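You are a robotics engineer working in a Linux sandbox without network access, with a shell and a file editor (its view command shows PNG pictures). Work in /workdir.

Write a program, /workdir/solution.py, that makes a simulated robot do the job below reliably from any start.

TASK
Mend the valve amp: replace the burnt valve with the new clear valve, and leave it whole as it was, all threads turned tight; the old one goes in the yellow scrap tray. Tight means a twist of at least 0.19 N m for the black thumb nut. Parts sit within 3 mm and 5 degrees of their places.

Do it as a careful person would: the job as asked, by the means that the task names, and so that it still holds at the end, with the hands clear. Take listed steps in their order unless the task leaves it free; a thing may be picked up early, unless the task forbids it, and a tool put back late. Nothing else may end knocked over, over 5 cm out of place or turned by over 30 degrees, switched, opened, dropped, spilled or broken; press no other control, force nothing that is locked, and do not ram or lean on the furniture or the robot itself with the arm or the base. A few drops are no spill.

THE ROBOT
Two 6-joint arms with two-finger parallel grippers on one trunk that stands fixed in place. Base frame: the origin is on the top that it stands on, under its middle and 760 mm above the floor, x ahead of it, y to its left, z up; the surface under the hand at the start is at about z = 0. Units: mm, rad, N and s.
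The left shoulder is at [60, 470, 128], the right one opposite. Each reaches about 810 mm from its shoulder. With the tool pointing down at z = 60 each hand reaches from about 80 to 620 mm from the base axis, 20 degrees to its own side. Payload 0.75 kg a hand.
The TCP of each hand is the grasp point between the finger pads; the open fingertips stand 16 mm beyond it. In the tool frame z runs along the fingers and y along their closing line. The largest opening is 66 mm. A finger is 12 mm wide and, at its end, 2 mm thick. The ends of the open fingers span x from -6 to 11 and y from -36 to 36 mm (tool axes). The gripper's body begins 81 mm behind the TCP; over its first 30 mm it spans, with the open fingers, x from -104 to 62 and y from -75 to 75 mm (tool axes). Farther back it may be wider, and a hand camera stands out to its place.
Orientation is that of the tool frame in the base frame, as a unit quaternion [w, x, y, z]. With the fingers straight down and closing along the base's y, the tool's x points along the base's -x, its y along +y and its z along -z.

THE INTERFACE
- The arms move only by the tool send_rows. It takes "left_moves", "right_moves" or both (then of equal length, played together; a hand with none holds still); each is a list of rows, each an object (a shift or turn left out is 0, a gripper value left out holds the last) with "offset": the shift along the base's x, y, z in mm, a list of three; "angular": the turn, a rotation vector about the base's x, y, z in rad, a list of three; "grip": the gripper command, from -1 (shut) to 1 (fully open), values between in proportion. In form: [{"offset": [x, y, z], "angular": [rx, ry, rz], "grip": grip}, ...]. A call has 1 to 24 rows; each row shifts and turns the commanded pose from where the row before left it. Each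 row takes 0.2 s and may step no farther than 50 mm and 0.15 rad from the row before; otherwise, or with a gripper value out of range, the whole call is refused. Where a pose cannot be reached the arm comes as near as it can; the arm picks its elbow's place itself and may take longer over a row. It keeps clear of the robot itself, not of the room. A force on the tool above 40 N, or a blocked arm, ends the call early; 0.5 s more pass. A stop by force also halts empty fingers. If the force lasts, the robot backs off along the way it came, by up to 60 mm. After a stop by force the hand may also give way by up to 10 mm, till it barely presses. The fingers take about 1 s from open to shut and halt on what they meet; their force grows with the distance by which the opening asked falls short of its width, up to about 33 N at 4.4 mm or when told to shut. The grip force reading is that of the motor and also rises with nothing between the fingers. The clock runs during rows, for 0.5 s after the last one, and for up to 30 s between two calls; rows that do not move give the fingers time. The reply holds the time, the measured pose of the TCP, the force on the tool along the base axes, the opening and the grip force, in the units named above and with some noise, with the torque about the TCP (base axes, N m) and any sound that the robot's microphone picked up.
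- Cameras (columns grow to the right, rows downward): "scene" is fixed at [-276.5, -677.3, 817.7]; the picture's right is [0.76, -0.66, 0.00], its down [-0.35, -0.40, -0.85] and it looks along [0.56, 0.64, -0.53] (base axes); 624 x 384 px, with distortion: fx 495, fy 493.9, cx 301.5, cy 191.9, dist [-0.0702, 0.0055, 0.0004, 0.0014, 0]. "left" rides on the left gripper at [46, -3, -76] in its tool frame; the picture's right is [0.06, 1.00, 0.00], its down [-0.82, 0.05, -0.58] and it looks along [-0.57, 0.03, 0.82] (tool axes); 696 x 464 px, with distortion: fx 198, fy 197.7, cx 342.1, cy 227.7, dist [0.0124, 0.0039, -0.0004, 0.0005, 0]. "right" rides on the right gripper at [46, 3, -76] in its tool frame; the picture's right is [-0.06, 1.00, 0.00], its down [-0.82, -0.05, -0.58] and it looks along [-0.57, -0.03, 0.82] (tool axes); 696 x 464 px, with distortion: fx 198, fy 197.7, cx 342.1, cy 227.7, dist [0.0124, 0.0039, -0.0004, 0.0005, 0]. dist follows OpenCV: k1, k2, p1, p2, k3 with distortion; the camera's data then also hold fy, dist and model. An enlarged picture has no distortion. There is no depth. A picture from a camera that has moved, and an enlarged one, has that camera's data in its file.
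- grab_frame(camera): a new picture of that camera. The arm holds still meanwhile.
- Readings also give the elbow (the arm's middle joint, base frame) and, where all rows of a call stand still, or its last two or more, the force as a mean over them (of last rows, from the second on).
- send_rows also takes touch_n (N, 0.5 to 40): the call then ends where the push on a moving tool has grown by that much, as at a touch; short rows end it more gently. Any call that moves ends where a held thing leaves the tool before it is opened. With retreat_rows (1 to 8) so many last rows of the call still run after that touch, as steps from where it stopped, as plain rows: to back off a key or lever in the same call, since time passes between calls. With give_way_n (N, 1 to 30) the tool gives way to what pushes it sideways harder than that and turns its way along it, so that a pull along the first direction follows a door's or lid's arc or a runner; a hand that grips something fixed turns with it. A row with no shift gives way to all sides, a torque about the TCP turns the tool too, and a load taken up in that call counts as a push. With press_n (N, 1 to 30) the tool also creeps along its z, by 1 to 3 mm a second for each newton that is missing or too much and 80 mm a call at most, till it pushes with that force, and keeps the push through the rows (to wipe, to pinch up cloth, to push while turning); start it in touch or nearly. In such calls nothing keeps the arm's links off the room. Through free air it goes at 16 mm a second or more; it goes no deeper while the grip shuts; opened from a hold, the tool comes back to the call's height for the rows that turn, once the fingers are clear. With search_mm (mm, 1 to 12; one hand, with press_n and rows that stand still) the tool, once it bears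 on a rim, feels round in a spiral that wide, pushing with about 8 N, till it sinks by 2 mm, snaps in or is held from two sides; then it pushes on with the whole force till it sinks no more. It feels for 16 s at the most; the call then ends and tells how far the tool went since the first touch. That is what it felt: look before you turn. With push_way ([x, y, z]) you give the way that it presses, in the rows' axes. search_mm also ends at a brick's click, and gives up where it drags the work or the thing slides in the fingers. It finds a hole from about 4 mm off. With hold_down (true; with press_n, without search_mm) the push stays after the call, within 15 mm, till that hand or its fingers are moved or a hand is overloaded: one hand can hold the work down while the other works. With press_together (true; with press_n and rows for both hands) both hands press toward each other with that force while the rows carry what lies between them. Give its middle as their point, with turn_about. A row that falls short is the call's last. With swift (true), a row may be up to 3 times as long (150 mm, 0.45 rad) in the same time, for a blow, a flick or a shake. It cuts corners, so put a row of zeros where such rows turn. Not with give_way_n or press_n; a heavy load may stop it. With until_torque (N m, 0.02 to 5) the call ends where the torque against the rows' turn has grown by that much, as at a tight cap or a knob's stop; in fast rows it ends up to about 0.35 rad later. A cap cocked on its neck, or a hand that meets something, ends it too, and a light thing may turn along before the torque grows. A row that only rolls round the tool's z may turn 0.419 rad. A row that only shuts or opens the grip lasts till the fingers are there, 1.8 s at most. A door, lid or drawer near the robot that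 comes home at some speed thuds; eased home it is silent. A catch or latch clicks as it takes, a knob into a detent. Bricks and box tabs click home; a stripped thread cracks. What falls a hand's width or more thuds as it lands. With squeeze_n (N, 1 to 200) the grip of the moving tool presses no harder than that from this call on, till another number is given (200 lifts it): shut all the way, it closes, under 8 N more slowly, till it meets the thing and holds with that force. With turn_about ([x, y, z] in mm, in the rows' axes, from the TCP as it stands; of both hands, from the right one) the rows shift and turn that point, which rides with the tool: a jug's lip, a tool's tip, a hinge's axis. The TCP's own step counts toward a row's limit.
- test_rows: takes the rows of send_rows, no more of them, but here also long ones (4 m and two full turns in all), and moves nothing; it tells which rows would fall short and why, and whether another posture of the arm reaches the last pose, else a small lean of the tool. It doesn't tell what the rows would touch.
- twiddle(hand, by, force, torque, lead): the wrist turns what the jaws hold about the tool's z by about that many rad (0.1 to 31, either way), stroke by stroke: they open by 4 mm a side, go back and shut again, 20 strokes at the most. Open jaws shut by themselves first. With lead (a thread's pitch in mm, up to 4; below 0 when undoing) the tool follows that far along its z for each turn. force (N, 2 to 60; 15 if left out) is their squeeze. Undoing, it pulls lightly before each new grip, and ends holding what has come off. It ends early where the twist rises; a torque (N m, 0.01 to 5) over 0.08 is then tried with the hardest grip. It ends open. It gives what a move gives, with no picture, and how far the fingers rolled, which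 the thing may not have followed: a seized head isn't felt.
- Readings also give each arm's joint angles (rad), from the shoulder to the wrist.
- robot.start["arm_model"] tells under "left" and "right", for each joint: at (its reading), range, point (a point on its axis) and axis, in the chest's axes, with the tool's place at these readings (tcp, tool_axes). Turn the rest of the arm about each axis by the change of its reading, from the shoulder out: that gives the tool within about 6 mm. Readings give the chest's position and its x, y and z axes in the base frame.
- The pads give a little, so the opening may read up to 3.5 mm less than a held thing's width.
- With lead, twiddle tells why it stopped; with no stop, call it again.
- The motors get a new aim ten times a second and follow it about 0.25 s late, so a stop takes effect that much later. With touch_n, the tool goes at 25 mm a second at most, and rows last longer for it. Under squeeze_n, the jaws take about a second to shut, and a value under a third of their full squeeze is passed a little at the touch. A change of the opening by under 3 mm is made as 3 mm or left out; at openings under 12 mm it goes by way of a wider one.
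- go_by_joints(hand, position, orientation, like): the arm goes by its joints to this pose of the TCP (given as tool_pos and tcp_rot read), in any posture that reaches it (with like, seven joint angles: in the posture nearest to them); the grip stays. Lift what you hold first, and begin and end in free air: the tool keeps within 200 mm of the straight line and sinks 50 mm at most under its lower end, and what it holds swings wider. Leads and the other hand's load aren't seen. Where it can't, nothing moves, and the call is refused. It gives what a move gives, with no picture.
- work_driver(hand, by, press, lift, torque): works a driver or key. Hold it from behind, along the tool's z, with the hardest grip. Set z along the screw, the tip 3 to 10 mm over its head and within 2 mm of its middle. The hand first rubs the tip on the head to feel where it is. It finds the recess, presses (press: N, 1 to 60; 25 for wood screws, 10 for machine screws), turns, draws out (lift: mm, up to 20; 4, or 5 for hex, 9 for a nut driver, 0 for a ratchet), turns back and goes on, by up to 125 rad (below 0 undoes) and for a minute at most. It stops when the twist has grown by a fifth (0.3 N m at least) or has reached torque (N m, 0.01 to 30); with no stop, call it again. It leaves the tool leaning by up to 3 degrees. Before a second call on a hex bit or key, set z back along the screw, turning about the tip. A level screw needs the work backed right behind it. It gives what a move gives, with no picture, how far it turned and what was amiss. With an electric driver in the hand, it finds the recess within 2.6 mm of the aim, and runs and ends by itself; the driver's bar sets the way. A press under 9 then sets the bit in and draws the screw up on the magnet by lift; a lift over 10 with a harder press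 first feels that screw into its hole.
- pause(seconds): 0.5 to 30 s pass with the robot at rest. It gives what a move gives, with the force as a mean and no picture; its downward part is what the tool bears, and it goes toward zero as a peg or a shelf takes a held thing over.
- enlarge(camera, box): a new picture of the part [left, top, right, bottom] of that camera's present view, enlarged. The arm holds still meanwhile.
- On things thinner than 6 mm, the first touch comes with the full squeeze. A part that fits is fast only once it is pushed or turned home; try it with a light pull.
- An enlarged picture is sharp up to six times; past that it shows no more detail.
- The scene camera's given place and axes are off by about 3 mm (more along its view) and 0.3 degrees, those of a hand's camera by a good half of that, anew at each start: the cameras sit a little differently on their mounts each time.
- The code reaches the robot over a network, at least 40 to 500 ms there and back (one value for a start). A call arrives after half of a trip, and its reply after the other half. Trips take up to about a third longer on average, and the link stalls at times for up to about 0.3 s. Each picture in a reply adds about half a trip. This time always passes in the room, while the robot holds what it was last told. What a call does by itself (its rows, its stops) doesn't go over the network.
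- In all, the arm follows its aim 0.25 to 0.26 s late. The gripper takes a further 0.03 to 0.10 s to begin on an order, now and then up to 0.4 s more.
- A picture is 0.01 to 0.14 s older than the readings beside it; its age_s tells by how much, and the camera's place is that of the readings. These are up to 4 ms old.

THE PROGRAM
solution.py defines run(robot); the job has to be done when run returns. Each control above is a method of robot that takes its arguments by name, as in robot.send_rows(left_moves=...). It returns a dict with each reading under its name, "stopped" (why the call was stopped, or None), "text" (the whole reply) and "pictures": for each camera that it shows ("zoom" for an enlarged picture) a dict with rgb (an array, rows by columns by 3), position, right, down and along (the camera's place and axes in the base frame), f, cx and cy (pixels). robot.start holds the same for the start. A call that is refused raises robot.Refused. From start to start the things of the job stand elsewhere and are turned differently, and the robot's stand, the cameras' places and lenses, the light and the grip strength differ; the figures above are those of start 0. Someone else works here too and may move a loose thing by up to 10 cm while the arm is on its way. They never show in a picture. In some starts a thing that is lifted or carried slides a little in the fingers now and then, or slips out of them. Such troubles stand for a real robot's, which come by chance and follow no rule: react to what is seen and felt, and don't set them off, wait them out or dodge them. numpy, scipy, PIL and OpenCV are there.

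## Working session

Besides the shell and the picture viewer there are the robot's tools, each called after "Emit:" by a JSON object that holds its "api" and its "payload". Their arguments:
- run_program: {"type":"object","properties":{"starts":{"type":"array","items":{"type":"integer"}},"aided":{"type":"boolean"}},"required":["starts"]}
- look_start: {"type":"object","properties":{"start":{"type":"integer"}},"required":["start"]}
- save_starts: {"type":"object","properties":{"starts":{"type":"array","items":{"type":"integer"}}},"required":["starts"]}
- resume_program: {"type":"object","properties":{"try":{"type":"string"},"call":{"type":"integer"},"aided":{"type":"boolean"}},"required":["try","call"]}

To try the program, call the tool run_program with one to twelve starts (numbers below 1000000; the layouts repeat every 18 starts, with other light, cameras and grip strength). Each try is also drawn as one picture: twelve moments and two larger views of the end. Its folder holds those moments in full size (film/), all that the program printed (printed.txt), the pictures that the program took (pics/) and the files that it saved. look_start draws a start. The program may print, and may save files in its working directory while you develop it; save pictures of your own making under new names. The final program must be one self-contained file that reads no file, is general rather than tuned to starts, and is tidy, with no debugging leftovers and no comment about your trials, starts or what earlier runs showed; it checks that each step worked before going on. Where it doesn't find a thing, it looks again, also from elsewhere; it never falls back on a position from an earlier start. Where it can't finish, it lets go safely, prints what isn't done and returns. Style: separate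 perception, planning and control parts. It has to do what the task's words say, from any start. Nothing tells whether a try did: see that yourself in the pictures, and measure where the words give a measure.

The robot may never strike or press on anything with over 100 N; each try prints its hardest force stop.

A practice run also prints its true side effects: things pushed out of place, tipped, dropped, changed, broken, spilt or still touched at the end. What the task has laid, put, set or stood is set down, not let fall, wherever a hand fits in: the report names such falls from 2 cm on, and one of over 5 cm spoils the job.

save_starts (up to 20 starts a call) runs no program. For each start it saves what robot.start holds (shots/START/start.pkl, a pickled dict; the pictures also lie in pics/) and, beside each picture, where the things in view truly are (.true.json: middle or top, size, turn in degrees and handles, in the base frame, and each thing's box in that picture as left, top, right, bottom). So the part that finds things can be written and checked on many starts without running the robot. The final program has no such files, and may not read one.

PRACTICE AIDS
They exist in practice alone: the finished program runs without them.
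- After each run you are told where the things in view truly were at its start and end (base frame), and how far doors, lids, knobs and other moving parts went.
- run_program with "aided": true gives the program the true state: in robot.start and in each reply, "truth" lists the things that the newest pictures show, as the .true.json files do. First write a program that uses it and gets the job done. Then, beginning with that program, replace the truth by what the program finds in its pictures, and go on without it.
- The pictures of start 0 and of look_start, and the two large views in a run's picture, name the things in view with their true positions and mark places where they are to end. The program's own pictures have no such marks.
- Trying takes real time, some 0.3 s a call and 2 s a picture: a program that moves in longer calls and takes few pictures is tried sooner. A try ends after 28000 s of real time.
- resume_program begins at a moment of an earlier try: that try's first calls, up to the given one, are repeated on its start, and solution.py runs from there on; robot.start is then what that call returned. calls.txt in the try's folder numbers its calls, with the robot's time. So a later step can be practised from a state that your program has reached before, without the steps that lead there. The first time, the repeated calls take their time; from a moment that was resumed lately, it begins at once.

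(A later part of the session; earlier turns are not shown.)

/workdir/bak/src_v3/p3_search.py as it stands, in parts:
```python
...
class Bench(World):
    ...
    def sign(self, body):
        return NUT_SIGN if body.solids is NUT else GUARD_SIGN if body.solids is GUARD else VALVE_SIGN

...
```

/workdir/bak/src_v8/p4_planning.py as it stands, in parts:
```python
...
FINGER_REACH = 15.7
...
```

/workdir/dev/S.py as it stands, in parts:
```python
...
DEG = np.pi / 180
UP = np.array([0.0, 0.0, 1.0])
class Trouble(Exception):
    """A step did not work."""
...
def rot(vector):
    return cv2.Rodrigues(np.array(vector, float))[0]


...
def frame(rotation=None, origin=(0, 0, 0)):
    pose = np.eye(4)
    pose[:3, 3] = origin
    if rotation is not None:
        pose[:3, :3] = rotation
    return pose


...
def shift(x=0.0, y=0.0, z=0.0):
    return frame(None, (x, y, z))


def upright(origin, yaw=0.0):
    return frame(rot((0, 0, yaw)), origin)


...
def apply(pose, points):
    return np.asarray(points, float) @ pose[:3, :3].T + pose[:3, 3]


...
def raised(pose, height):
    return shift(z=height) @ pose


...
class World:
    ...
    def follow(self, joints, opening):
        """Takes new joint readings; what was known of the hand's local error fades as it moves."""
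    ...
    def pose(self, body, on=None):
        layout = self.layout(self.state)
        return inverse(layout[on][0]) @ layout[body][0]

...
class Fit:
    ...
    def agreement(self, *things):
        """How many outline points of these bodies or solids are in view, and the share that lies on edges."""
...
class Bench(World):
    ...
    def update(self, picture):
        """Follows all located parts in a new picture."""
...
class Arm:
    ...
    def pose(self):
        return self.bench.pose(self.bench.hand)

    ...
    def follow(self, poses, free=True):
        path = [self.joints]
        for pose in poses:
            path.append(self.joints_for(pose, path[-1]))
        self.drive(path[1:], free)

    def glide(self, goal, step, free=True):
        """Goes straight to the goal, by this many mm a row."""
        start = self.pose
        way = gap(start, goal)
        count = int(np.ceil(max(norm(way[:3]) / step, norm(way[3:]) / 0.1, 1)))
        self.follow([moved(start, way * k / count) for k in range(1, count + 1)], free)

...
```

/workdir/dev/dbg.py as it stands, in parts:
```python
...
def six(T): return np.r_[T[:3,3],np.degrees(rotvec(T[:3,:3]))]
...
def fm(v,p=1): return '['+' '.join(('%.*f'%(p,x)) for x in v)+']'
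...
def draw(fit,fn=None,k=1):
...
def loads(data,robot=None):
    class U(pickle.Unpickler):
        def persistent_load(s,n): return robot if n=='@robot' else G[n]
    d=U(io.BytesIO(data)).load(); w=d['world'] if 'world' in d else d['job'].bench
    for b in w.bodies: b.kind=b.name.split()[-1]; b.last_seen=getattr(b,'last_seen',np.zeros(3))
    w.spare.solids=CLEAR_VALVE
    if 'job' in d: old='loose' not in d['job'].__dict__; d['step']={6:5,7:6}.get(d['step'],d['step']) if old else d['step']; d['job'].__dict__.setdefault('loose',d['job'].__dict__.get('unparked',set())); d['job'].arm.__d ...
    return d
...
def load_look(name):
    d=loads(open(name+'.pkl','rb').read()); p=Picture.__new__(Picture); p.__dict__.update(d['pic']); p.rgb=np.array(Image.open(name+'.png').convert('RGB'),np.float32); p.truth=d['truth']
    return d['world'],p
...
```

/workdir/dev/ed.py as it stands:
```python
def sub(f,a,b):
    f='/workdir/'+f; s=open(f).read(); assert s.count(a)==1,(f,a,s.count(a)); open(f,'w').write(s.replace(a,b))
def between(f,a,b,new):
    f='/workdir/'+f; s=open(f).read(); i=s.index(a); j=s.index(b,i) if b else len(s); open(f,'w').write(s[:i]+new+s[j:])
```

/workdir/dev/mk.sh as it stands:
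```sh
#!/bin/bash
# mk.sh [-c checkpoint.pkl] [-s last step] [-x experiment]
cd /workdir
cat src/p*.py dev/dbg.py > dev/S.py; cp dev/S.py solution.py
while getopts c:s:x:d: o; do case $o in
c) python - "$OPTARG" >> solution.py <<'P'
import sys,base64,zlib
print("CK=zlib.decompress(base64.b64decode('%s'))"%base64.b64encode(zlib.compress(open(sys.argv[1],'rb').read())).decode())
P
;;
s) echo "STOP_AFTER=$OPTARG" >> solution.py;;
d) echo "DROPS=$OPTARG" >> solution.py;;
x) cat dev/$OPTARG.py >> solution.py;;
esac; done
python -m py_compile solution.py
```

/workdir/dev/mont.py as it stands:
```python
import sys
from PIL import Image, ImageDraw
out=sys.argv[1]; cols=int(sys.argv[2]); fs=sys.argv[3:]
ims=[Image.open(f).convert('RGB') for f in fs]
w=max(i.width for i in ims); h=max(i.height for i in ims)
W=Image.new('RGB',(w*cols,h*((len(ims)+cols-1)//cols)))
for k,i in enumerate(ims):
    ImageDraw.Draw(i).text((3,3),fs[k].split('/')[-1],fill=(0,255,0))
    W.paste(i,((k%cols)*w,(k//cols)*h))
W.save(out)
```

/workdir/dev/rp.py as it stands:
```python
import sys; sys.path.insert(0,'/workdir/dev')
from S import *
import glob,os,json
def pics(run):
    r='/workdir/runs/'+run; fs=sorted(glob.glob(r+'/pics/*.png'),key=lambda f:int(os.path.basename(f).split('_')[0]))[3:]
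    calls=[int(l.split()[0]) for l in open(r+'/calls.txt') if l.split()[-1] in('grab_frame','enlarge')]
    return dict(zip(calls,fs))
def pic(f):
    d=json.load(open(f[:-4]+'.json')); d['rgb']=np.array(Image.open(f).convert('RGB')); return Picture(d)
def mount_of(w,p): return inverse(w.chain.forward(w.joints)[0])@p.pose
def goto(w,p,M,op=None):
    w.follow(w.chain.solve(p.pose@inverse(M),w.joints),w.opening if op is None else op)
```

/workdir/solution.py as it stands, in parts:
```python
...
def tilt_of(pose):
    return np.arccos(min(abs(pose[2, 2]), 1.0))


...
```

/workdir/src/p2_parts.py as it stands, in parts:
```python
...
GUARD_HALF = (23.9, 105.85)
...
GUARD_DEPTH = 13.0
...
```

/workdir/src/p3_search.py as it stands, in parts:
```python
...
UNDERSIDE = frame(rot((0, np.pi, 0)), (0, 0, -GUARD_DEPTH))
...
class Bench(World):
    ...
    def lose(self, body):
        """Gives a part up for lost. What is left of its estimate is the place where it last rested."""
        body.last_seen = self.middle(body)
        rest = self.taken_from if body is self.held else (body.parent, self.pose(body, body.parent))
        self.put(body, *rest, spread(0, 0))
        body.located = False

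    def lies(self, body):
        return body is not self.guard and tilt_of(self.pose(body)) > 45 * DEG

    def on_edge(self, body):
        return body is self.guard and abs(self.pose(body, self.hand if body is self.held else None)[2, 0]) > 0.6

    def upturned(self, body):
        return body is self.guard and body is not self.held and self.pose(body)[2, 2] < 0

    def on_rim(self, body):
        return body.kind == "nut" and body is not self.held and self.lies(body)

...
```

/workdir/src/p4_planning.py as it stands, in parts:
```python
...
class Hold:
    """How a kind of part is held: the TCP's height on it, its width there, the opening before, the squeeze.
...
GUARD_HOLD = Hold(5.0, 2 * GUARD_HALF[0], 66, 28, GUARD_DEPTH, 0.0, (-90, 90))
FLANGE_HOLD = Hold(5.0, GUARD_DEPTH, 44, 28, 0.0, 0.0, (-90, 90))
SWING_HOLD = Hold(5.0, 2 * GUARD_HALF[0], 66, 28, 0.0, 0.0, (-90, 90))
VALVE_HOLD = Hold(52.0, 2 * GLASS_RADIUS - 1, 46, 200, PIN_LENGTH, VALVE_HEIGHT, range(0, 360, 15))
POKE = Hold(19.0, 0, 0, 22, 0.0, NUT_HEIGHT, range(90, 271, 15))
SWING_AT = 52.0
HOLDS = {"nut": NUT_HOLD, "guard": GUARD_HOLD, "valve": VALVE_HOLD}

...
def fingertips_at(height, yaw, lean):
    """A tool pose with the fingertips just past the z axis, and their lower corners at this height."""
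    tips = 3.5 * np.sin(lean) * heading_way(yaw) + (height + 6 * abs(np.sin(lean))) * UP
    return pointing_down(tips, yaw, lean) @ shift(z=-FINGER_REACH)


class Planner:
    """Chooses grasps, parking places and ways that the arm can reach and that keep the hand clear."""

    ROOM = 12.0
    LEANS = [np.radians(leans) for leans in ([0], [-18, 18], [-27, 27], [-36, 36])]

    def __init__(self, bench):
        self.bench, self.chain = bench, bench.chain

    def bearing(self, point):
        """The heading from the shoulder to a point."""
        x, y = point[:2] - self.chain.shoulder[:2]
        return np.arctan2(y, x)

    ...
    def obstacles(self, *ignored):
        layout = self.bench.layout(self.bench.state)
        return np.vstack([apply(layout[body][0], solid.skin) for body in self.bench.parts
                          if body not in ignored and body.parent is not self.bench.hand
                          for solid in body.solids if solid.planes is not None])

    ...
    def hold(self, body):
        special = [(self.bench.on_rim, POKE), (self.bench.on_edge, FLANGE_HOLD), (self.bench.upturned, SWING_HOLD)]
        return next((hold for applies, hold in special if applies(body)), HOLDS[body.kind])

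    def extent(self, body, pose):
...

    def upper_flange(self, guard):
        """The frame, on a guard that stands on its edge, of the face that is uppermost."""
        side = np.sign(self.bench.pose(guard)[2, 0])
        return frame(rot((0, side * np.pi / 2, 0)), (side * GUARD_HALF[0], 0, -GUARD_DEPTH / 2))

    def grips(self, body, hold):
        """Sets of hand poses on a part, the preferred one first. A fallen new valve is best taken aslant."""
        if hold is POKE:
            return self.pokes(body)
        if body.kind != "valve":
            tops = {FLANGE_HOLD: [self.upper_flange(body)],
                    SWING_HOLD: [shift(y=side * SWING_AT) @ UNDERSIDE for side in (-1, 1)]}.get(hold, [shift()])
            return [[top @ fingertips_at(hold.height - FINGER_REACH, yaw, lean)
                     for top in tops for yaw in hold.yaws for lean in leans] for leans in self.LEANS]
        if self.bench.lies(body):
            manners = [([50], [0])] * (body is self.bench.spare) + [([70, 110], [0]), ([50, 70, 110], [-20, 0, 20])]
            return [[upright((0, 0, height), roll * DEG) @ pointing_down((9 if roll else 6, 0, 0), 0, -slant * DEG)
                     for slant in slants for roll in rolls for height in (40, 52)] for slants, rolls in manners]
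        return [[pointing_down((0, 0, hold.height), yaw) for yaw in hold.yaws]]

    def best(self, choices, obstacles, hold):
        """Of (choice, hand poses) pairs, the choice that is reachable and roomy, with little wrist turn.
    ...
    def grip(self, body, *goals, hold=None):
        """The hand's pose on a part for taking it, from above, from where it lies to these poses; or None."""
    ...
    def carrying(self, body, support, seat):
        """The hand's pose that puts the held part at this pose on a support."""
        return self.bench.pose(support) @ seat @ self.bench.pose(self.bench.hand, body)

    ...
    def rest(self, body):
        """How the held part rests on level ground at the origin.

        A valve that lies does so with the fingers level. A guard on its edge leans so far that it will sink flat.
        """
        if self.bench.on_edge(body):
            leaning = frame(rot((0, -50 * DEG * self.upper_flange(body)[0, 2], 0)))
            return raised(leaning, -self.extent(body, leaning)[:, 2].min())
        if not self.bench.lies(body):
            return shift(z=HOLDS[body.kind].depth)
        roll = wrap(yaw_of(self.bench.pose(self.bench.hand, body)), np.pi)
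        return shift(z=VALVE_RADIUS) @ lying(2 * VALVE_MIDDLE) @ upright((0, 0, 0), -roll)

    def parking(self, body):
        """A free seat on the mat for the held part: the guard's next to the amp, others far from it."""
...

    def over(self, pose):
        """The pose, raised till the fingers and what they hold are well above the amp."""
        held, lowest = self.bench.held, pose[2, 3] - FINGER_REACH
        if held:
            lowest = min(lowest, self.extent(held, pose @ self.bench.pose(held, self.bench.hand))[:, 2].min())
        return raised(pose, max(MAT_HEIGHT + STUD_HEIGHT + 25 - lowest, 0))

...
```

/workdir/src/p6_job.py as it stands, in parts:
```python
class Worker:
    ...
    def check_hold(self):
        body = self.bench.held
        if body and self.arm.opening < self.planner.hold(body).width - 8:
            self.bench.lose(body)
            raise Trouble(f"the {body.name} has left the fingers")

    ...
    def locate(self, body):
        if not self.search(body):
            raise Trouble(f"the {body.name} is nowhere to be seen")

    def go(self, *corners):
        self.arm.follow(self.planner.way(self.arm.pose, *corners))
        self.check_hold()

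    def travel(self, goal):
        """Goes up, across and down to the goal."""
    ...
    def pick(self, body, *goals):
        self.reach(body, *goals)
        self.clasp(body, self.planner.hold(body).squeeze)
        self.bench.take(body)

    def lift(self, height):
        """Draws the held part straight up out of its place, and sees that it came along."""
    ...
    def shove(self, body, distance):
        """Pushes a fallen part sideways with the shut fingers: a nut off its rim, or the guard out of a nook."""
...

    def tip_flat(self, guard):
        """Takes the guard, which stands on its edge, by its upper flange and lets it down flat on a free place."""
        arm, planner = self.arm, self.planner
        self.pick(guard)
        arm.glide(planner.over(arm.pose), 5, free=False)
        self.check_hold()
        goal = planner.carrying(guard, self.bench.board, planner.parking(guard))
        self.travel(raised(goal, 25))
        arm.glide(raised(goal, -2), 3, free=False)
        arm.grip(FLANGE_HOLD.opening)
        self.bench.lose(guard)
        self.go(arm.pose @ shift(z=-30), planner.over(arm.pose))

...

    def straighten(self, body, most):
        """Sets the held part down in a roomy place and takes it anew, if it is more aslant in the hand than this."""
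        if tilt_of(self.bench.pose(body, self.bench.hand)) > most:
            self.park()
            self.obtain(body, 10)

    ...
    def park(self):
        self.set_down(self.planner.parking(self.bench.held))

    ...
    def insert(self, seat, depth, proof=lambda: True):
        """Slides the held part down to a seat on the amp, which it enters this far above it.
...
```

Emit:
{"api": "resume_program", "payload": {"try": "075_start231", "call": 198, "aided": true}}

```text
start 231: the program ran to its end; ended at 362 s after 68 calls; force stops 0; side effects: amp guard is still touched; picture: runs/077_start231/film.png
truly, at the start (base frame, mm): red valve amp middle [258.0, 150.0, 88.0], turned -90.0 degrees; steel valve guard middle [240.0, 150.0, 146.0], turned -90.0 degrees; clear valve middle [240.0, 186.0, 103.0], turned -90.0 degrees; clear valve middle [220.0, -35.0, 54.0], turned -90.0 degrees; black thumb nut middle [240.0, 242.0, 158.0], turned -90.0 degrees; black thumb nut middle [240.0, 58.0, 158.0], turned -90.0 degrees; burnt valve middle [240.0, 114.0, 103.0], turned -90.0 degrees; amp scrap top [309.0, -82.0, 15.0], turned -90.0 degrees; music box lid middle [268.0, -630.0, 80.0], turned to -0.0 degrees (shut 0.0, open 100.0); valve amp leaflet middle [464.0, 356.0, 133.0], turned -90.0 degrees; coffee mill crank middle [490.0, -383.0, 101.0], turned to 0.0 degrees (shut 0.0, open 360.0); coffee bean jar middle [470.0, -470.0, 50.0], turned -90.0 degrees; music box crank middle [280.0, -657.0, 40.0], turned to 0.0 degrees (shut 0.0, open 360.0); music box middle [270.0, -630.0, 38.0], turned -90.0 degrees; coffee pot middle [270.0, -263.0, 45.0], turned 90.0 degrees; tea glass middle [450.0, -620.0, 43.0], turned 90.0 degrees
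truly, at the end (base frame, mm): red valve amp middle [258.0, 150.0, 88.0], turned -90.0 degrees; steel valve guard middle [305.0, 350.0, 147.0], turned -176.0 degrees; clear valve middle [240.0, 186.0, 103.0], turned -90.0 degrees; clear valve middle [220.0, -35.0, 54.0], turned -90.0 degrees; black thumb nut middle [279.0, 420.0, 17.0], turned -94.0 degrees; black thumb nut middle [240.0, 420.0, 17.0], turned -81.0 degrees; burnt valve middle [240.0, 114.0, 103.0], turned -90.0 degrees; amp scrap top [309.0, -82.0, 15.0], turned -90.0 degrees; valve amp leaflet middle [464.0, 356.0, 133.0], turned -90.0 degrees; music box lid middle [268.0, -630.0, 80.0], turned to -0.0 degrees (shut 0.0, open 100.0); repair work board middle [265.0, 150.0, 13.0], turned -90.0 degrees; coffee mill crank middle [490.0, -383.0, 101.0], turned to 0.0 degrees (shut 0.0, open 360.0); coffee bean jar middle [470.0, -470.0, 50.0], turned -90.0 degrees; music box crank middle [280.0, -657.0, 40.0], turned to 0.0 degrees (shut 0.0, open 360.0); music box middle [270.0, -630.0, 38.0], turned -90.0 degrees; coffee pot middle [270.0, -263.0, 45.0], turned 90.0 degrees
truly, parts that move: music box lid turns from 0 (shut) to 100 (open) degrees: -0 at the start, -0 to -0 on the way, -0 at the end; coffee mill crank turns from 0 (shut) to 360 (open) degrees: 0 at the start, 0 to 0 on the way, 0 at the end; music box crank turns from 0 (shut) to 360 (open) degrees: 0 at the start, 0 to 0 on the way, 0 at the end; soda stand head slides from 0 (shut) to 150 (open) mm: 0 at the start, 0 to 0 on the way, 0 at the end; soda siphon stand gas button slides from 0 (shut) to 6 (open) mm: -0 at the start, -0 to -0 on the way, -0 at the end
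start [261.1 303.4 209.9 -0.2 -0.8 -3.3] 65.7 ([261.0, 308.0, 18.0], 6.0, 'tilt', 180, [11.0, 24.0]) 199
shoved [252.8 354.0 204.4 -16.3 -12.1 -52.5] 65.6 ([261.0, 339.0, 18.0], 6.0, 'tilt', 180, [11.0, 24.0]) 220
picked [308.1 352.9 27.5 0.6 -1.8 -171.6] 47.7 ([261.0, 339.0, 18.0], 7.0, 'tilt', 180, [11.0, 24.0]) 243
[-52.0 -0.0 17.6 -0.0 -0.2 89.8]
up30 [307.9 352.8 55.7 0.4 -1.6 -171.8] 47.7 ([260.0, 339.0, 46.0], 6.0, 'tilt', 180, [39.0, 53.0]) 245
sq12 [306.2 352.9 85.7 0.2 -1.5 -171.8] 47.9 ([258.0, 339.0, 76.0], 6.0, 'tilt', 180, [69.0, 82.0]) 248
sq8 [304.7 353.1 114.2 0.1 -1.5 -172.1] 48.0 ([265.0, 341.0, 73.0], 6.0, 'tilt', 148, [11.0, 136.0]) 251
sq5 [303.4 353.4 142.4 0.0 -1.4 -172.1] 48.0 ([271.0, 342.0, 91.0], 6.0, 'tilt', 135, [11.0, 171.0]) 254
up [302.1 353.9 160.3 0.0 -1.4 -172.1] 48.0 ([278.0, 343.0, 102.0], 6.0, 'tilt', 124, [11.0, 194.0]) 256
up [300.0 355.0 178.3 0.0 -1.4 -172.1] 47.9 ([278.0, 345.0, 119.0], 6.0, 'tilt', 122, [25.0, 212.0]) 258
up [298.0 355.8 196.5 0.0 -1.4 -172.1] 47.9 ([277.0, 346.0, 136.0], 6.0, 'tilt', 120, [41.0, 231.0]) 260
up [295.6 357.2 215.1 -0.1 -1.5 -172.1] 47.9 ([275.0, 347.0, 154.0], 6.0, 'tilt', 120, [59.0, 250.0]) 262
sq3 [295.3 357.0 216.9 0.0 -1.4 -172.1] 48.0 ([305.0, 350.0, 147.0], -176.0, 'tilt', 88, [41.0, 253.0]) 266
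```

```bash
cd /workdir && python - <<'E'
import sys; sys.path.insert(0,'dev')
from ed import *
sub('src/p3_search.py','body is self.guard and body is not self.held and self.pose(body)[2, 2] < 0','body is self.guard and not self.on_edge(body) and self.pose(body)[2, 2] < 0')
f='src/p4_planning.py'
sub(f,'''SWING_HOLD = Hold(5.0, 2 * GUARD_HALF[0], 66, 28, 0.0, 0.0, (-90, 90))
''','')
sub(f,'''SWING_AT = 52.0
''','')
sub(f,'''    ROOM = 12.0
''','''    ROOM = 12.0
    SWING_AT = 52.0
''')
sub(f,'''        special = [(self.bench.on_rim, POKE), (self.bench.on_edge, FLANGE_HOLD), (self.bench.upturned, SWING_HOLD)]
        return next((hold for applies, hold in special if applies(body)), HOLDS[body.kind])
''','''        return FLANGE_HOLD if self.bench.on_edge(body) else HOLDS[body.kind]
''')
sub(f,'''            tops = {FLANGE_HOLD: [self.upper_flange(body)],
                    SWING_HOLD: [shift(y=side * SWING_AT) @ UNDERSIDE for side in (-1, 1)]}.get(hold, [shift()])
            return [[top @ fingertips_at(hold.height - FINGER_REACH, yaw, lean)
                     for top in tops for yaw in hold.yaws for lean in leans] for leans in self.LEANS]
''','''            return [[top @ fingertips_at(hold.height - FINGER_REACH, yaw, lean)
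                     for top in tops for yaw in hold.yaws for lean in leans]
                    for tops in self.tops(body) for leans in self.LEANS]
''')
between(f,'    def upper_flange','    def grips','''    def tops(self, body):
        """Sets of frames for a grip on the uppermost face of a nut or the guard, the preferred one first."""
        if self.bench.upturned(body):
            return [[shift(y=y) @ UNDERSIDE for y in (-self.SWING_AT, self.SWING_AT)]]
        top = shift()
        if self.bench.on_edge(body):
            side = np.sign(self.bench.pose(body)[2, 0])
            top = frame(rot((0, side * np.pi / 2, 0)), (side * GUARD_HALF[0], 0, -GUARD_DEPTH / 2))
        return [[top]] + [[shift(y=-y) @ top, shift(y=y) @ top] for y in (30, 55) if body is self.bench.guard]

''')
sub(f,'''-50 * DEG * self.upper_flange(body)[0, 2], 0)))''','''-50 * DEG * np.sign(self.bench.pose(body)[2, 0]), 0)))''')
sub(f,'''        if not self.bench.lies(body):
            return shift(z=HOLDS[body.kind].depth)
''','''        if not self.bench.lies(body):
            return raised(UNDERSIDE if self.bench.upturned(body) else shift(), HOLDS[body.kind].depth)
''')
sub(f,'''    def over(self''','''    def swinging(self, guard):
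        """The hand's poses that draw the held, upturned guard up from a free place till it hangs, and lay it over."""
        place, length, ways = self.bench.pose(self.bench.board) @ self.parking(guard), GUARD_HALF[1] + self.SWING_AT, []
        for yaw in (0, np.pi):
            start = place @ upright((0, 0, 0), yaw) @ self.bench.pose(self.bench.hand, guard)
            pinch = apply(start, (FINGER_REACH - 5) * UP)
            along, hand = (pinch - place[:3, 3]) * (1, 1, 0) / self.SWING_AT, shift(*-pinch) @ start
            foot, leaning = shift(*place[:3, 3] + 85 * along), frame(rot(20 * DEG * np.cross(along, UP))) @ hand
            poses = [start, *(foot @ raised(pose, length + 12) for pose in (hand, leaning))]
            poses += [foot @ shift(*length * (np.cos(t) * UP - np.sin(t) * along)) @ leaning
                      for t in np.radians(range(0, 85, 3))]
            ways.append((poses, [start, poses[2], poses[-1]]))
        poses, room = self.best(ways, self.obstacles(guard), GUARD_HOLD)
        if room < 0:
            raise Trouble("there is no room to turn the guard over")
        return poses

    def over(self''')
f='src/p6_job.py'
between(f,'    def tip_flat','    def straighten','''    def turn_up(self, guard):
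        """Lets the guard down on a free place with its top up: from its edge by tipping, from its back end over end."""
        arm, planner = self.arm, self.planner
        self.pick(guard)
        arm.glide(planner.over(arm.pose), 5, free=False)
        self.check_hold()
        if self.bench.upturned(guard):
            poses = planner.swinging(guard)
            self.travel(raised(poses[0], 15))
            arm.grip(0, squeeze_n=3)
            arm.glide(poses[1], 6, free=False)
            arm.follow(poses[2:], free=False)
        else:
            goal = planner.carrying(guard, self.bench.board, planner.parking(guard))
            self.travel(raised(goal, 25))
            arm.glide(raised(goal, -2), 3, free=False)
        arm.grip(planner.hold(guard).opening)
        self.bench.lose(guard)
        self.go(arm.pose @ shift(z=-30), planner.over(arm.pose))

    def make_ready(self, body):
        """Gets a part that has fallen awkwardly to lie so that the hand can take it."""
        bench = self.bench
        for _ in range(4):
            self.locate(body)
            if bench.on_rim(body):
                self.shove(body, 26)
            elif body is bench.guard and self.planner.grip(body) is None:
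                self.shove(body, 55)
            elif bench.on_edge(body) or bench.upturned(body):
                self.turn_up(body)
            else:
                return
        raise Trouble(f"the {body.name} lies so that it can't be taken")

    def obtain(self, body, height, *goals):
        """Picks a part up from wherever it is, unless the hand has it already."""
        if body is not self.bench.held:
            self.make_ready(body)
            self.pick(body, *goals)
            self.lift(height)

''')
E
grep -n "straighten" src/*.py
```

```text
src/p6_job.py:182:    def straighten(self, body, most):
src/p6_job.py:490:        self.straighten(valve, 60 * DEG)
src/p6_job.py:530:        self.straighten(guard, 10 * DEG)
src/p6_job.py:548:            self.straighten(nut, 8 * DEG)
```

```bash
cd /workdir && python - <<'E'
import sys; sys.path.insert(0,'dev')
from ed import *
f='src/p4_planning.py'
between(f,'    def swinging','    def over(self','''    def tipping(self, guard):
        """The hand's poses that let the guard, held by a flange, down on a free place."""
        goal = self.carrying(guard, self.bench.board, self.parking(guard))
        return [raised(goal, height) for height in range(25, -3, -3)]

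    def swinging(self, guard):
        """The hand's poses that draw the held, upturned guard up from a free place till it hangs, and lay it over."""
        place, length, ways = self.bench.pose(self.bench.board) @ self.parking(guard), GUARD_HALF[1] + self.SWING_AT, []
        for yaw in (0, np.pi):
            start = place @ upright((0, 0, 0), yaw) @ self.bench.pose(self.bench.hand, guard)
            pinch = apply(start, (FINGER_REACH - 5) * UP)
            along, hand = (pinch - place[:3, 3]) * (1, 1, 0) / self.SWING_AT, shift(*-pinch) @ start
            foot, leaning = place[:3, 3] + 85 * along, frame(rot(20 * DEG * np.cross(along, UP))) @ hand
            rise = np.linspace(pinch + 15 * UP, foot + (length + 12) * UP, 26)
            arc = [foot + length * (np.cos(t) * UP - np.sin(t) * along) for t in np.radians(range(0, 85, 3))]
            poses = [shift(*point) @ hand for point in rise] + [shift(*point) @ leaning for point in (rise[-1], *arc)]
            ways.append((poses, [start, poses[len(rise)], poses[-1]]))
        poses, room = self.best(ways, self.obstacles(guard), GUARD_HOLD)
        if room < 0:
            raise Trouble("there is no room to turn the guard over")
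        return poses

''')
f='src/p6_job.py'
between(f,'''        if self.bench.upturned(guard):
            poses''','        arm.grip(planner.hold(guard).opening)','''        upturned = self.bench.upturned(guard)
        poses = planner.swinging(guard) if upturned else planner.tipping(guard)
        self.travel(poses[0])
        if upturned:
            arm.grip(0, squeeze_n=3)
        arm.follow(poses[1:], free=False)
''')
between(f,'    def straighten','            self.park()\n            self.obtain','''    def straighten(self, body, tilt, beside=np.inf):
        """Sets the held part down in a roomy place and takes it anew, if it is more askew in the hand than this."""
        pose = self.bench.pose(body, self.bench.hand)
        if tilt_of(pose) > tilt or norm(pose[:2, 3]) > beside:
''')
sub(f,'self.straighten(guard, 10 * DEG)','self.straighten(guard, 10 * DEG, 20)')
E
bash dev/mk.sh -c runs/075_start231/ck198.pkl -x x4; echo "FALLEN=True; STAGES=[(0.9,0),(0.1,1),(0.7,0),(0.3,1),(0.6,0),(0.5,0),(0.5,1),(0.4,0)]" >> solution.py
```

```text
(no output)
```

Emit:
{"api": "resume_program", "payload": {"try": "075_start231", "call": 198, "aided": true}}

```text
start 231: the program ran to its end; ended at 808 s after 388 calls; force stops 0; side effects: amp guard was dropped, not set down; picture: runs/078_start231/film.png
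truly, at the start (base frame, mm): red valve amp middle [258.0, 150.0, 88.0], turned -90.0 degrees; steel valve guard middle [240.0, 150.0, 146.0], turned -90.0 degrees; clear valve middle [240.0, 186.0, 103.0], turned -90.0 degrees; clear valve middle [220.0, -35.0, 54.0], turned -90.0 degrees; black thumb nut middle [240.0, 242.0, 158.0], turned -90.0 degrees; black thumb nut middle [240.0, 58.0, 158.0], turned -90.0 degrees; burnt valve middle [240.0, 114.0, 103.0], turned -90.0 degrees; amp scrap top [309.0, -82.0, 15.0], turned -90.0 degrees; music box lid middle [268.0, -630.0, 80.0], turned to -0.0 degrees (shut 0.0, open 100.0); valve amp leaflet middle [464.0, 356.0, 133.0], turned -90.0 degrees; coffee mill crank middle [490.0, -383.0, 101.0], turned to 0.0 degrees (shut 0.0, open 360.0); coffee bean jar middle [470.0, -470.0, 50.0], turned -90.0 degrees; music box crank middle [280.0, -657.0, 40.0], turned to 0.0 degrees (shut 0.0, open 360.0); music box middle [270.0, -630.0, 38.0], turned -90.0 degrees; coffee pot middle [270.0, -263.0, 45.0], turned 90.0 degrees; tea glass middle [450.0, -620.0, 43.0], turned 90.0 degrees
truly, at the end (base frame, mm): red valve amp middle [258.0, 150.0, 88.0], turned -90.0 degrees; steel valve guard middle [253.0, 233.0, 142.0], turned 164.0 degrees; clear valve middle [240.0, 186.0, 103.0], turned -90.0 degrees; clear valve middle [220.0, -35.0, 54.0], turned -90.0 degrees; black thumb nut middle [280.0, 420.0, 17.0], turned -94.0 degrees; black thumb nut middle [255.0, 420.0, 17.0], turned -82.0 degrees; burnt valve middle [240.0, 114.0, 103.0], turned -90.0 degrees; amp scrap top [309.0, -82.0, 15.0], turned -90.0 degrees; repair work board middle [265.0, 150.0, 13.0], turned -90.0 degrees; valve amp leaflet middle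 [472.0, 357.0, 133.0], turned -89.0 degrees; music box lid middle [268.0, -630.0, 80.0], turned to -0.0 degrees (shut 0.0, open 100.0); coffee mill crank middle [490.0, -383.0, 101.0], turned to 0.0 degrees (shut 0.0, open 360.0); coffee bean jar middle [470.0, -470.0, 50.0], turned -90.0 degrees; music box crank middle [280.0, -657.0, 40.0], turned to 0.0 degrees (shut 0.0, open 360.0); music box middle [270.0, -630.0, 38.0], turned -90.0 degrees; coffee pot middle [270.0, -263.0, 45.0], turned 90.0 degrees
truly, parts that move: music box lid turns from 0 (shut) to 100 (open) degrees: -0 at the start, -0 to -0 on the way, -0 at the end; coffee mill crank turns from 0 (shut) to 360 (open) degrees: 0 at the start, 0 to 0 on the way, 0 at the end; music box crank turns from 0 (shut) to 360 (open) degrees: 0 at the start, 0 to 0 on the way, 0 at the end; soda stand head slides from 0 (shut) to 150 (open) mm: 0 at the start, 0 to 0 on the way, 0 at the end; soda siphon stand gas button slides from 0 (shut) to 6 (open) mm: -0 at the start, -0 to -0 on the way, -0 at the end
fell: ([261.0, 308.0, 18.0], 6.0, 'tilt', 180, [11.0, 24.0]) call 199
Trouble: staged.
-> True ([266.0, 334.0, 18.0], -180.0, 'tilt', 0, [11.0, 24.0]) call 275
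stage 0.9 0 from 275
fell: ([263.0, 381.0, 18.0], -175.0, 'tilt', 180, [11.0, 24.0]) call 292
Trouble: staged.
Trouble: the guard has left the fingers.
-> True ([263.0, 335.0, 18.0], 0.0, 'tilt', 0, [11.0, 24.0]) call 364
stage 0.1 1 from 364
fell: ([248.0, 337.0, 37.0], -60.0, 'tilt', 16, [2.0, 72.0]) call 379
Trouble: staged.
-> True ([265.0, 335.0, 18.0], 0.0, 'tilt', 0, [11.0, 24.0]) call 412
stage 0.7 0 from 412
fell: ([269.0, 316.0, 18.0], 14.0, 'tilt', 180, [11.0, 24.0]) call 432
Trouble: staged.
-> True ([266.0, 340.0, 18.0], -180.0, 'tilt', 0, [11.0, 24.0]) call 493
stage 0.3 1 from 493
fell: ([255.0, 311.0, 58.0], 113.0, 'tilt', 28, [2.0, 115.0]) call 508
Trouble: staged.
-> True ([265.0, 340.0, 18.0], -180.0, 'tilt', 0, [11.0, 24.0]) call 541
stage 0.6 0 from 541
fell: ([253.0, 233.0, 142.0], 164.0, 'tilt', 72, [102.0, 182.0]) call 561
Trouble: staged.
Trouble: the guard is not where it should be.
Trouble: the guard is not where it should be.
-> False ([253.0, 233.0, 142.0], 164.0, 'tilt', 72, [102.0, 182.0]) call 586
```

```bash
cd /workdir && grep -v "lag\|settled" runs/078_start231/log.txt | sed -n '/^#562 /,$p' | cut -c1-220 | head -34; echo ....; grep -v "lag\|settled" runs/078_start231/log.txt | grep -B16 "left the fingers" | cut -c1-230; python - <<'E'
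import sys; sys.path.insert(0,'dev')
from rp import *
last=None
for f in sorted(glob.glob('runs/078_start231/L*.pkl')):
    d=loads(open(f,'rb').read())
    t=[(x['centre'],x.get('size'),x.get('foot_top_z')) for x in d['truth'] if 'leaflet' in x['name']]
    if t and t!=last: print(f,t); last=t
E
```

```text
#562 go_by_joints t 784.6 p [254.6 258.0 208.5] J6 0.703 F [0.1 0.3 1.2] T [-0.07 0.02 -0.01] op 65.7 0.0  
- survey
#563 1r [0.0 0.0 0.0] 0.00 g66 t 785.4 p [254.6 258.0 208.5] J6 0.703 F [-0.4 0.9 2.3] T [-0.04 -0.01 0.03] op 65.7 0.0  
- travel
#564 8r [-8.8 -113.3 130.9] 0.20 t 787.6 p [246.1 144.5 334.0] J6 1.129 F [-2.4 4.5 -4.8] T [-0.07 -0.04 -0.05] op 65.7 0.1  
   calibrate [47.61 -2.96 -76.39 -28.19 -26.53 83.57]
   discover True [273.4 159.1 11.8 -0.0 0.0 2.9] [-0.1 -0.3 -0.1 0.0 0.0 0.1] [-2.8 0.0 0.1 -0.0 2.2 -5.0]
- spot
#566 look board:73/0.92 amp:162/0.58 nut0:33/0.09 nut1:34/0.85 v0:22/0.77 v1:22/0.32 new:19/0.74 | hand [-16.1 2.7 321.6 0.0 -0.3 -0.7] corr [-0.0 0.1 0.1 -0.0 -0.0 0.0]
   not shown guard 299/0.01
   patches guard ['[363 186 153]', '[123 438 14]', '[260 320 25]', '[235 58 153]']
   confirm True [256.2 235.8 140.5 62.4 58.2 -91.1] mid [256.2 235.8 140.5]
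   T steel valve guard [253.0, 233.0, 142.0] 164.0 72
#569 look board:111/0.99 amp:218/0.82 guard:341/0.94 nut0:35/0.11 nut1:36/0.78 v0:52/0.69 v1:53/0.64 new:12/0.58 | hand [-16.1 2.6 321.4 0.0 -0.2 -0.6] corr [-0.1 0.1 -0.2 -0.0 0.0 0.0]
- reach
- travel
#570 9r [11.1 90.6 -129.0] -0.25 t 793.6 p [257.5 233.2 206.3] J6 0.485 F [2.7 -3.3 1.9] T [0.09 0.04 0.01] op 65.7 0.0  
#571 1r [0.0 0.0 0.0] 0.00 g44 t 795.0 p [257.8 233.5 205.8] J6 0.482 F [3.3 -2.9 1.3] T [0.06 0.04 0.02] op 44.0 0.1  
#572 look board:82/0.96 amp:124/0.69 guard:329/0.20 nut0:33/0.03 nut1:34/0.91 v0:20/0.65 v1:35/0.71 new:23/0.74 | hand [-6.5 89.8 192.9 -13.0 10.8 -13.7] corr [0.4 0.3 -0.4 -0.0 -0.0 0.0]
   not shown guard 329/0.20
#573 look board:82/0.96 amp:144/0.72 guard:329/0.34 nut0:33/0.06 nut1:34/0.91 v0:17/0.71 v1:35/0.77 new:23/0.74 | hand [-6.3 89.9 192.8 -13.0 10.8 -13.7] corr [0.2 0.1 -0.1 -0.0 0.0 0.0]
   not shown guard 329/0.34
!! TROUBLE the guard is not where it should be
- retreat
#574 1r [0.0 0.0 0.2] 0.00 t 796.8 p [257.3 234.0 206.1] J6 0.482 F [2.5 -2.3 1.3] T [0.06 0.01 0.03] op 44.0 0.0  
#575 go_by_joints t 797.6 p [257.3 234.2 204.9] J6 0.482 F [-0.9 0.5 1.2] T [-0.02 0.02 0.01] op 44.0 0.1  
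- survey
#576 1r [0.0 0.0 0.0] 0.00 g66 t 798.6 p [257.0 234.5 204.1] J6 0.482 F [1.1 -0.7 1.5] T [0.02 0.12 -0.02] op 66.0 0.1  
- travel
#577 7r [-9.9 -89.6 130.1] 0.25 t 800.6 p [247.7 145.8 330.6] J6 1.124 F [-2.1 5.6 -4.1] T [-0.05 -0.01 -0.05] op 66.0 0.0  
   calibrate [47.61 -2.96 -76.39 -28.19 -26.53 83.57]
   not shown solid 48/0.65
   discover True [274.1 158.2 11.3 0.0 0.0 2.9] [-0.2 0.3 -0.0 0.0 0.0 0.1] [-2.8 0.0 0.1 -0.0 2.2 -5.0]
- spot
....
- reach
- travel
#324 2r [-0.8 -0.1 -4.1] -0.00 t 478.1 p [184.7 326.6 209.0] J6 -1.864 F [1.0 -0.4 1.0] T [-0.01 0.04 -0.04] op 66.0 0.1  
#325 7r [0.0 0.0 0.0] 2.42 t 480.2 p [184.1 327.0 210.1] J6 0.698 F [2.0 -0.4 1.1] T [-0.06 -0.01 -0.05] op 66.0 0.1  
#326 15r [70.3 4.9 -148.1] 0.55 t 483.8 p [254.1 329.9 64.7] J6 0.714 F [-0.7 -0.7 1.8] T [0.06 0.02 0.03] op 66.0 0.1  
#327 1r [0.0 0.0 0.0] 0.00 g66 t 484.6 p [254.5 329.7 64.0] J6 0.714 F [-0.2 -1.1 1.7] T [0.08 0.02 0.00] op 66.0 0.0  
#328 look board:36/0.92 amp:53/0.81 guard:353/0.97 nut0:48/0.94 | hand [-9.5 185.6 51.3 0.1 -0.4 -0.3] corr [0.5 -0.2 -0.3 0.1 -0.0 -0.0]
#329 2r [-1.2 -0.9 -16.1] -0.01 t 486.1 p [253.0 329.0 49.2] J6 0.710 F [0.5 -0.9 2.2] T [0.07 0.04 0.01] op 66.0 0.1  
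#330 4r [1.1 1.3 -19.1] 0.01 t 487.4 p [254.0 331.5 29.4] J6 0.709 F [1.3 0.2 2.4] T [0.03 0.09 -0.03] op 66.0 0.0  
#331 look board:30/0.93 amp:21/0.76 guard:451/0.98 nut0:36/0.89 | hand [-10.1 187.3 16.7 0.0 -0.3 -0.2] corr [0.2 -0.1 -0.2 -0.0 -0.0 0.1]
#332 2r [2.0 -4.3 3.5] -0.01 t 488.9 p [253.0 329.9 29.2] J6 0.693 F [-1.1 0.8 -0.7] T [0.01 0.03 0.03] op 66.0 0.1  
#333 2r [0.4 0.1 2.4] 0.00 t 489.9 p [253.3 329.8 29.9] J6 0.693 F [0.7 -1.1 -1.9] T [0.01 0.07 -0.01] op 66.0 0.1  
#334 1r [0.0 0.0 0.0] 0.00 g0 squeeze_n=28 t 491.2 p [253.6 330.0 30.3] J6 0.689 F [0.5 1.1 0.5] T [-0.11 0.01 0.02] op 47.7 26.1  
- lift
#335 7r [2.2 -1.0 22.8] 0.00 t 492.9 p [254.2 330.3 47.1] J6 0.689 F [-0.1 1.0 -3.5] T [-0.05 -0.01 0.00] op 29.7 0.0 STOP stopped in row 6 (left hand): the held thing left the tool; the commanded pose is now the measured one 
#336 2r [6.3 -5.5 28.0] -0.00 t 493.9 p [258.6 327.2 70.4] J6 0.689 F [0.7 1.1 -2.0] T [-0.01 -0.05 -0.02] op 0.3 0.0  
!! TROUBLE the guard has left the fingers
runs/078_start231/L212.pkl [([464.0, 356.0, 133.0], [420.0, 193.0, 265.0], [0.0, 265.0])]
runs/078_start231/L444.pkl [([472.0, 357.0, 133.0], [420.0, 193.0, 265.0], [0.0, 265.0])]
```

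```bash
cd /workdir && python - <<'E'
import sys; sys.path.insert(0,'dev')
from rp import *
for f in sorted(glob.glob('runs/078_start231/L4[2-5]*.pkl')):
    d=loads(open(f,'rb').read())
    print(f[-9:],[x['centre'][0] for x in d['truth'] if 'leaflet' in x['name']],end=' ')
E
echo; grep -v "lag\|settled" runs/078_start231/log.txt | sed -n '/^#437 /,/^#462 /p' | cut -c1-200;  python - <<'E'
import sys; sys.path.insert(0,'/workdir/dev')
from rp import *
for n in (569,572,444):
    w,p=load_look('/workdir/runs/078_start231/L%d'%n); f=w.update(p); draw(f,'/workdir/v/a%d.png'%n); print(n,fm(six(w.pose(w.guard))),f.agreement(w.guard))
E
python dev/mont.py v/m.png 2 v/a569.png v/a572.png v/a444.png
```

```text
/L425.pkl [464.0] L436d.pkl [] /L437.pkl [] L438c.pkl [] L438s.pkl [] L439c.pkl [] L440c.pkl [] L441c.pkl [] L442c.pkl [] /L444.pkl [472.0] L445c.pkl [472.0] L445s.pkl [472.0] L446c.pkl [472.0] /L447.pkl [472.0] /L452.pkl [472.0] /L455.pkl [472.0] 
#437 look board:72/0.94 amp:160/0.78 nut0:33/0.03 nut1:34/0.79 v0:22/0.64 v1:22/0.36 new:20/0.70 | hand [-14.3 3.3 317.5 -0.5 -0.3 -0.1] corr [-0.1 0.0 -0.0 -0.0 -0.0 0.0]
   not shown guard 304/0.02
   patches guard ['[254 319 25]', '[277 261 153]', '[122 456 14]', '[202 96 153]']
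   not shown guard 198/0.37
   not shown guard 292/0.16
   not shown guard 220/0.06
   not shown guard 236/0.08
- travel
#443 7r [17.8 132.2 -40.4] -0.00 t 621.7 p [265.7 273.0 290.1] J6 0.850 F [2.0 -2.5 3.1] T [0.03 0.06 0.05] op 65.7 0.0  
- spot
#444 look board:88/0.88 amp:169/0.74 nut0:33/0.15 nut1:33/0.85 v0:22/0.77 v1:25/0.80 new:21/0.76 | hand [2.2 129.7 277.7 -0.0 -0.1 -0.2] corr [-0.3 0.2 0.2 0.0 -0.0 0.1]
   not shown guard 413/0.03
   patches guard ['[267 324 25]', '[245 164 153]', '[144 456 14]']
   confirm True [267.5 323.8 8.8 -142.9 107.6 -0.6] mid [267.5 323.8 8.8]
   T steel valve guard [269.0, 316.0, 18.0] 14.0 180
#447 look board:112/0.88 amp:244/0.78 guard:193/0.73 nut0:40/0.00 nut1:40/0.93 v0:31/0.68 v1:59/0.81 | hand [2.1 129.6 277.0 -0.1 0.0 -0.1] corr [0.0 0.1 -0.1 -0.0 0.0 -0.0]
- reach
- travel
#448 2r [0.5 -2.1 0.8] 0.00 t 625.8 p [265.5 273.2 290.0] J6 0.848 F [0.2 0.7 -1.5] T [-0.01 -0.07 0.07] op 65.7 0.0  
#449 8r [0.0 0.0 0.0] -3.12 t 628.1 p [265.4 274.1 290.3] J6 -2.271 F [-1.9 1.2 -2.9] T [0.02 -0.09 0.03] op 65.7 0.1  
#450 13r [55.0 49.6 -229.9] 0.24 t 631.3 p [320.4 322.6 67.8] J6 -2.265 F [0.4 -0.7 2.2] T [-0.02 0.06 0.00] op 65.7 0.0  
#451 1r [0.0 0.0 0.0] 0.00 g66 t 632.1 p [320.6 322.4 67.4] J6 -2.265 F [-0.2 0.1 2.0] T [0.00 0.07 0.00] op 65.7 0.0  
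#452 look board:84/0.90 amp:88/0.90 guard:220/0.60 | hand [55.4 177.7 55.0 0.9 -1.6 -166.4] corr [-0.6 0.0 0.2 -0.0 -0.0 -0.1]
#453 3r [-2.9 -1.2 -19.2] -0.01 t 633.7 p [317.5 324.4 47.9] J6 -2.253 F [0.5 0.1 2.2] T [0.00 0.09 -0.01] op 65.7 0.0  
#454 4r [1.0 0.2 -18.4] -0.01 t 635.0 p [319.0 323.2 30.4] J6 -2.260 F [0.8 1.2 2.6] T [0.03 0.06 -0.04] op 65.7 0.1  
#455 look board:68/0.85 amp:74/0.85 guard:295/0.48 | hand [53.8 178.5 18.1 0.7 -2.1 -166.7] corr [-0.2 -0.1 0.1 0.1 -0.1 0.0]
#456 1r [0.0 0.0 0.0] 0.00 g0 squeeze_n=28 t 636.8 p [318.1 323.4 28.6] J6 -2.265 F [0.2 0.1 1.9] T [-0.01 -0.02 -0.01] op 47.7 26.4  
#457 24r [2.3 -0.8 127.4] -0.00 t 642.2 p [317.5 324.8 145.9] J6 -2.278 F [0.6 -0.2 -4.5] T [0.00 -0.13 -0.01] op 47.7 25.8  
#458 13r [-2.1 1.3 64.3] 0.00 t 645.4 p [317.5 324.8 210.2] J6 -2.283 F [-0.7 -0.9 -3.2] T [-0.01 -0.13 0.03] op 47.7 25.9  
- travel
#459 13r [-1.6 7.2 -177.4] -0.23 t 648.8 p [313.7 330.4 43.5] J6 -2.546 F [0.8 -0.2 0.0] T [0.02 -0.08 -0.03] op 47.7 26.0  
#460 1r [0.0 0.0 0.0] 0.00 g0 squeeze_n=3 t 650.1 p [313.9 330.1 42.8] J6 -2.548 F [0.4 -0.1 0.7] T [0.01 0.01 0.02] op 48.0 4.3  
#461 24r [35.4 -1.2 155.2] -0.00 t 655.5 p [347.5 328.3 185.8] J6 -2.602 F [-1.0 -0.2 -4.5] T [-0.02 -0.06 0.05] op 48.0 4.3  
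#462 24r [-142.0 -5.1 -88.2] -0.01 t 660.9 p [208.1 325.1 110.7] J6 -1.841 F [1.1 -0.8 0.8] T [-0.02 0.04 -0.02] op 48.0 4.8  
569 [255.8 235.1 142.3 62.1 58.8 -91.3] (341, np.float64(0.9442815249266863))
572 [255.8 235.0 142.3 62.0 58.7 -91.3] (329, np.float64(0.20364741641337386))
444 [262.4 341.5 24.7 -0.0 -0.0 -87.6] (0, np.float64(0.0))
```

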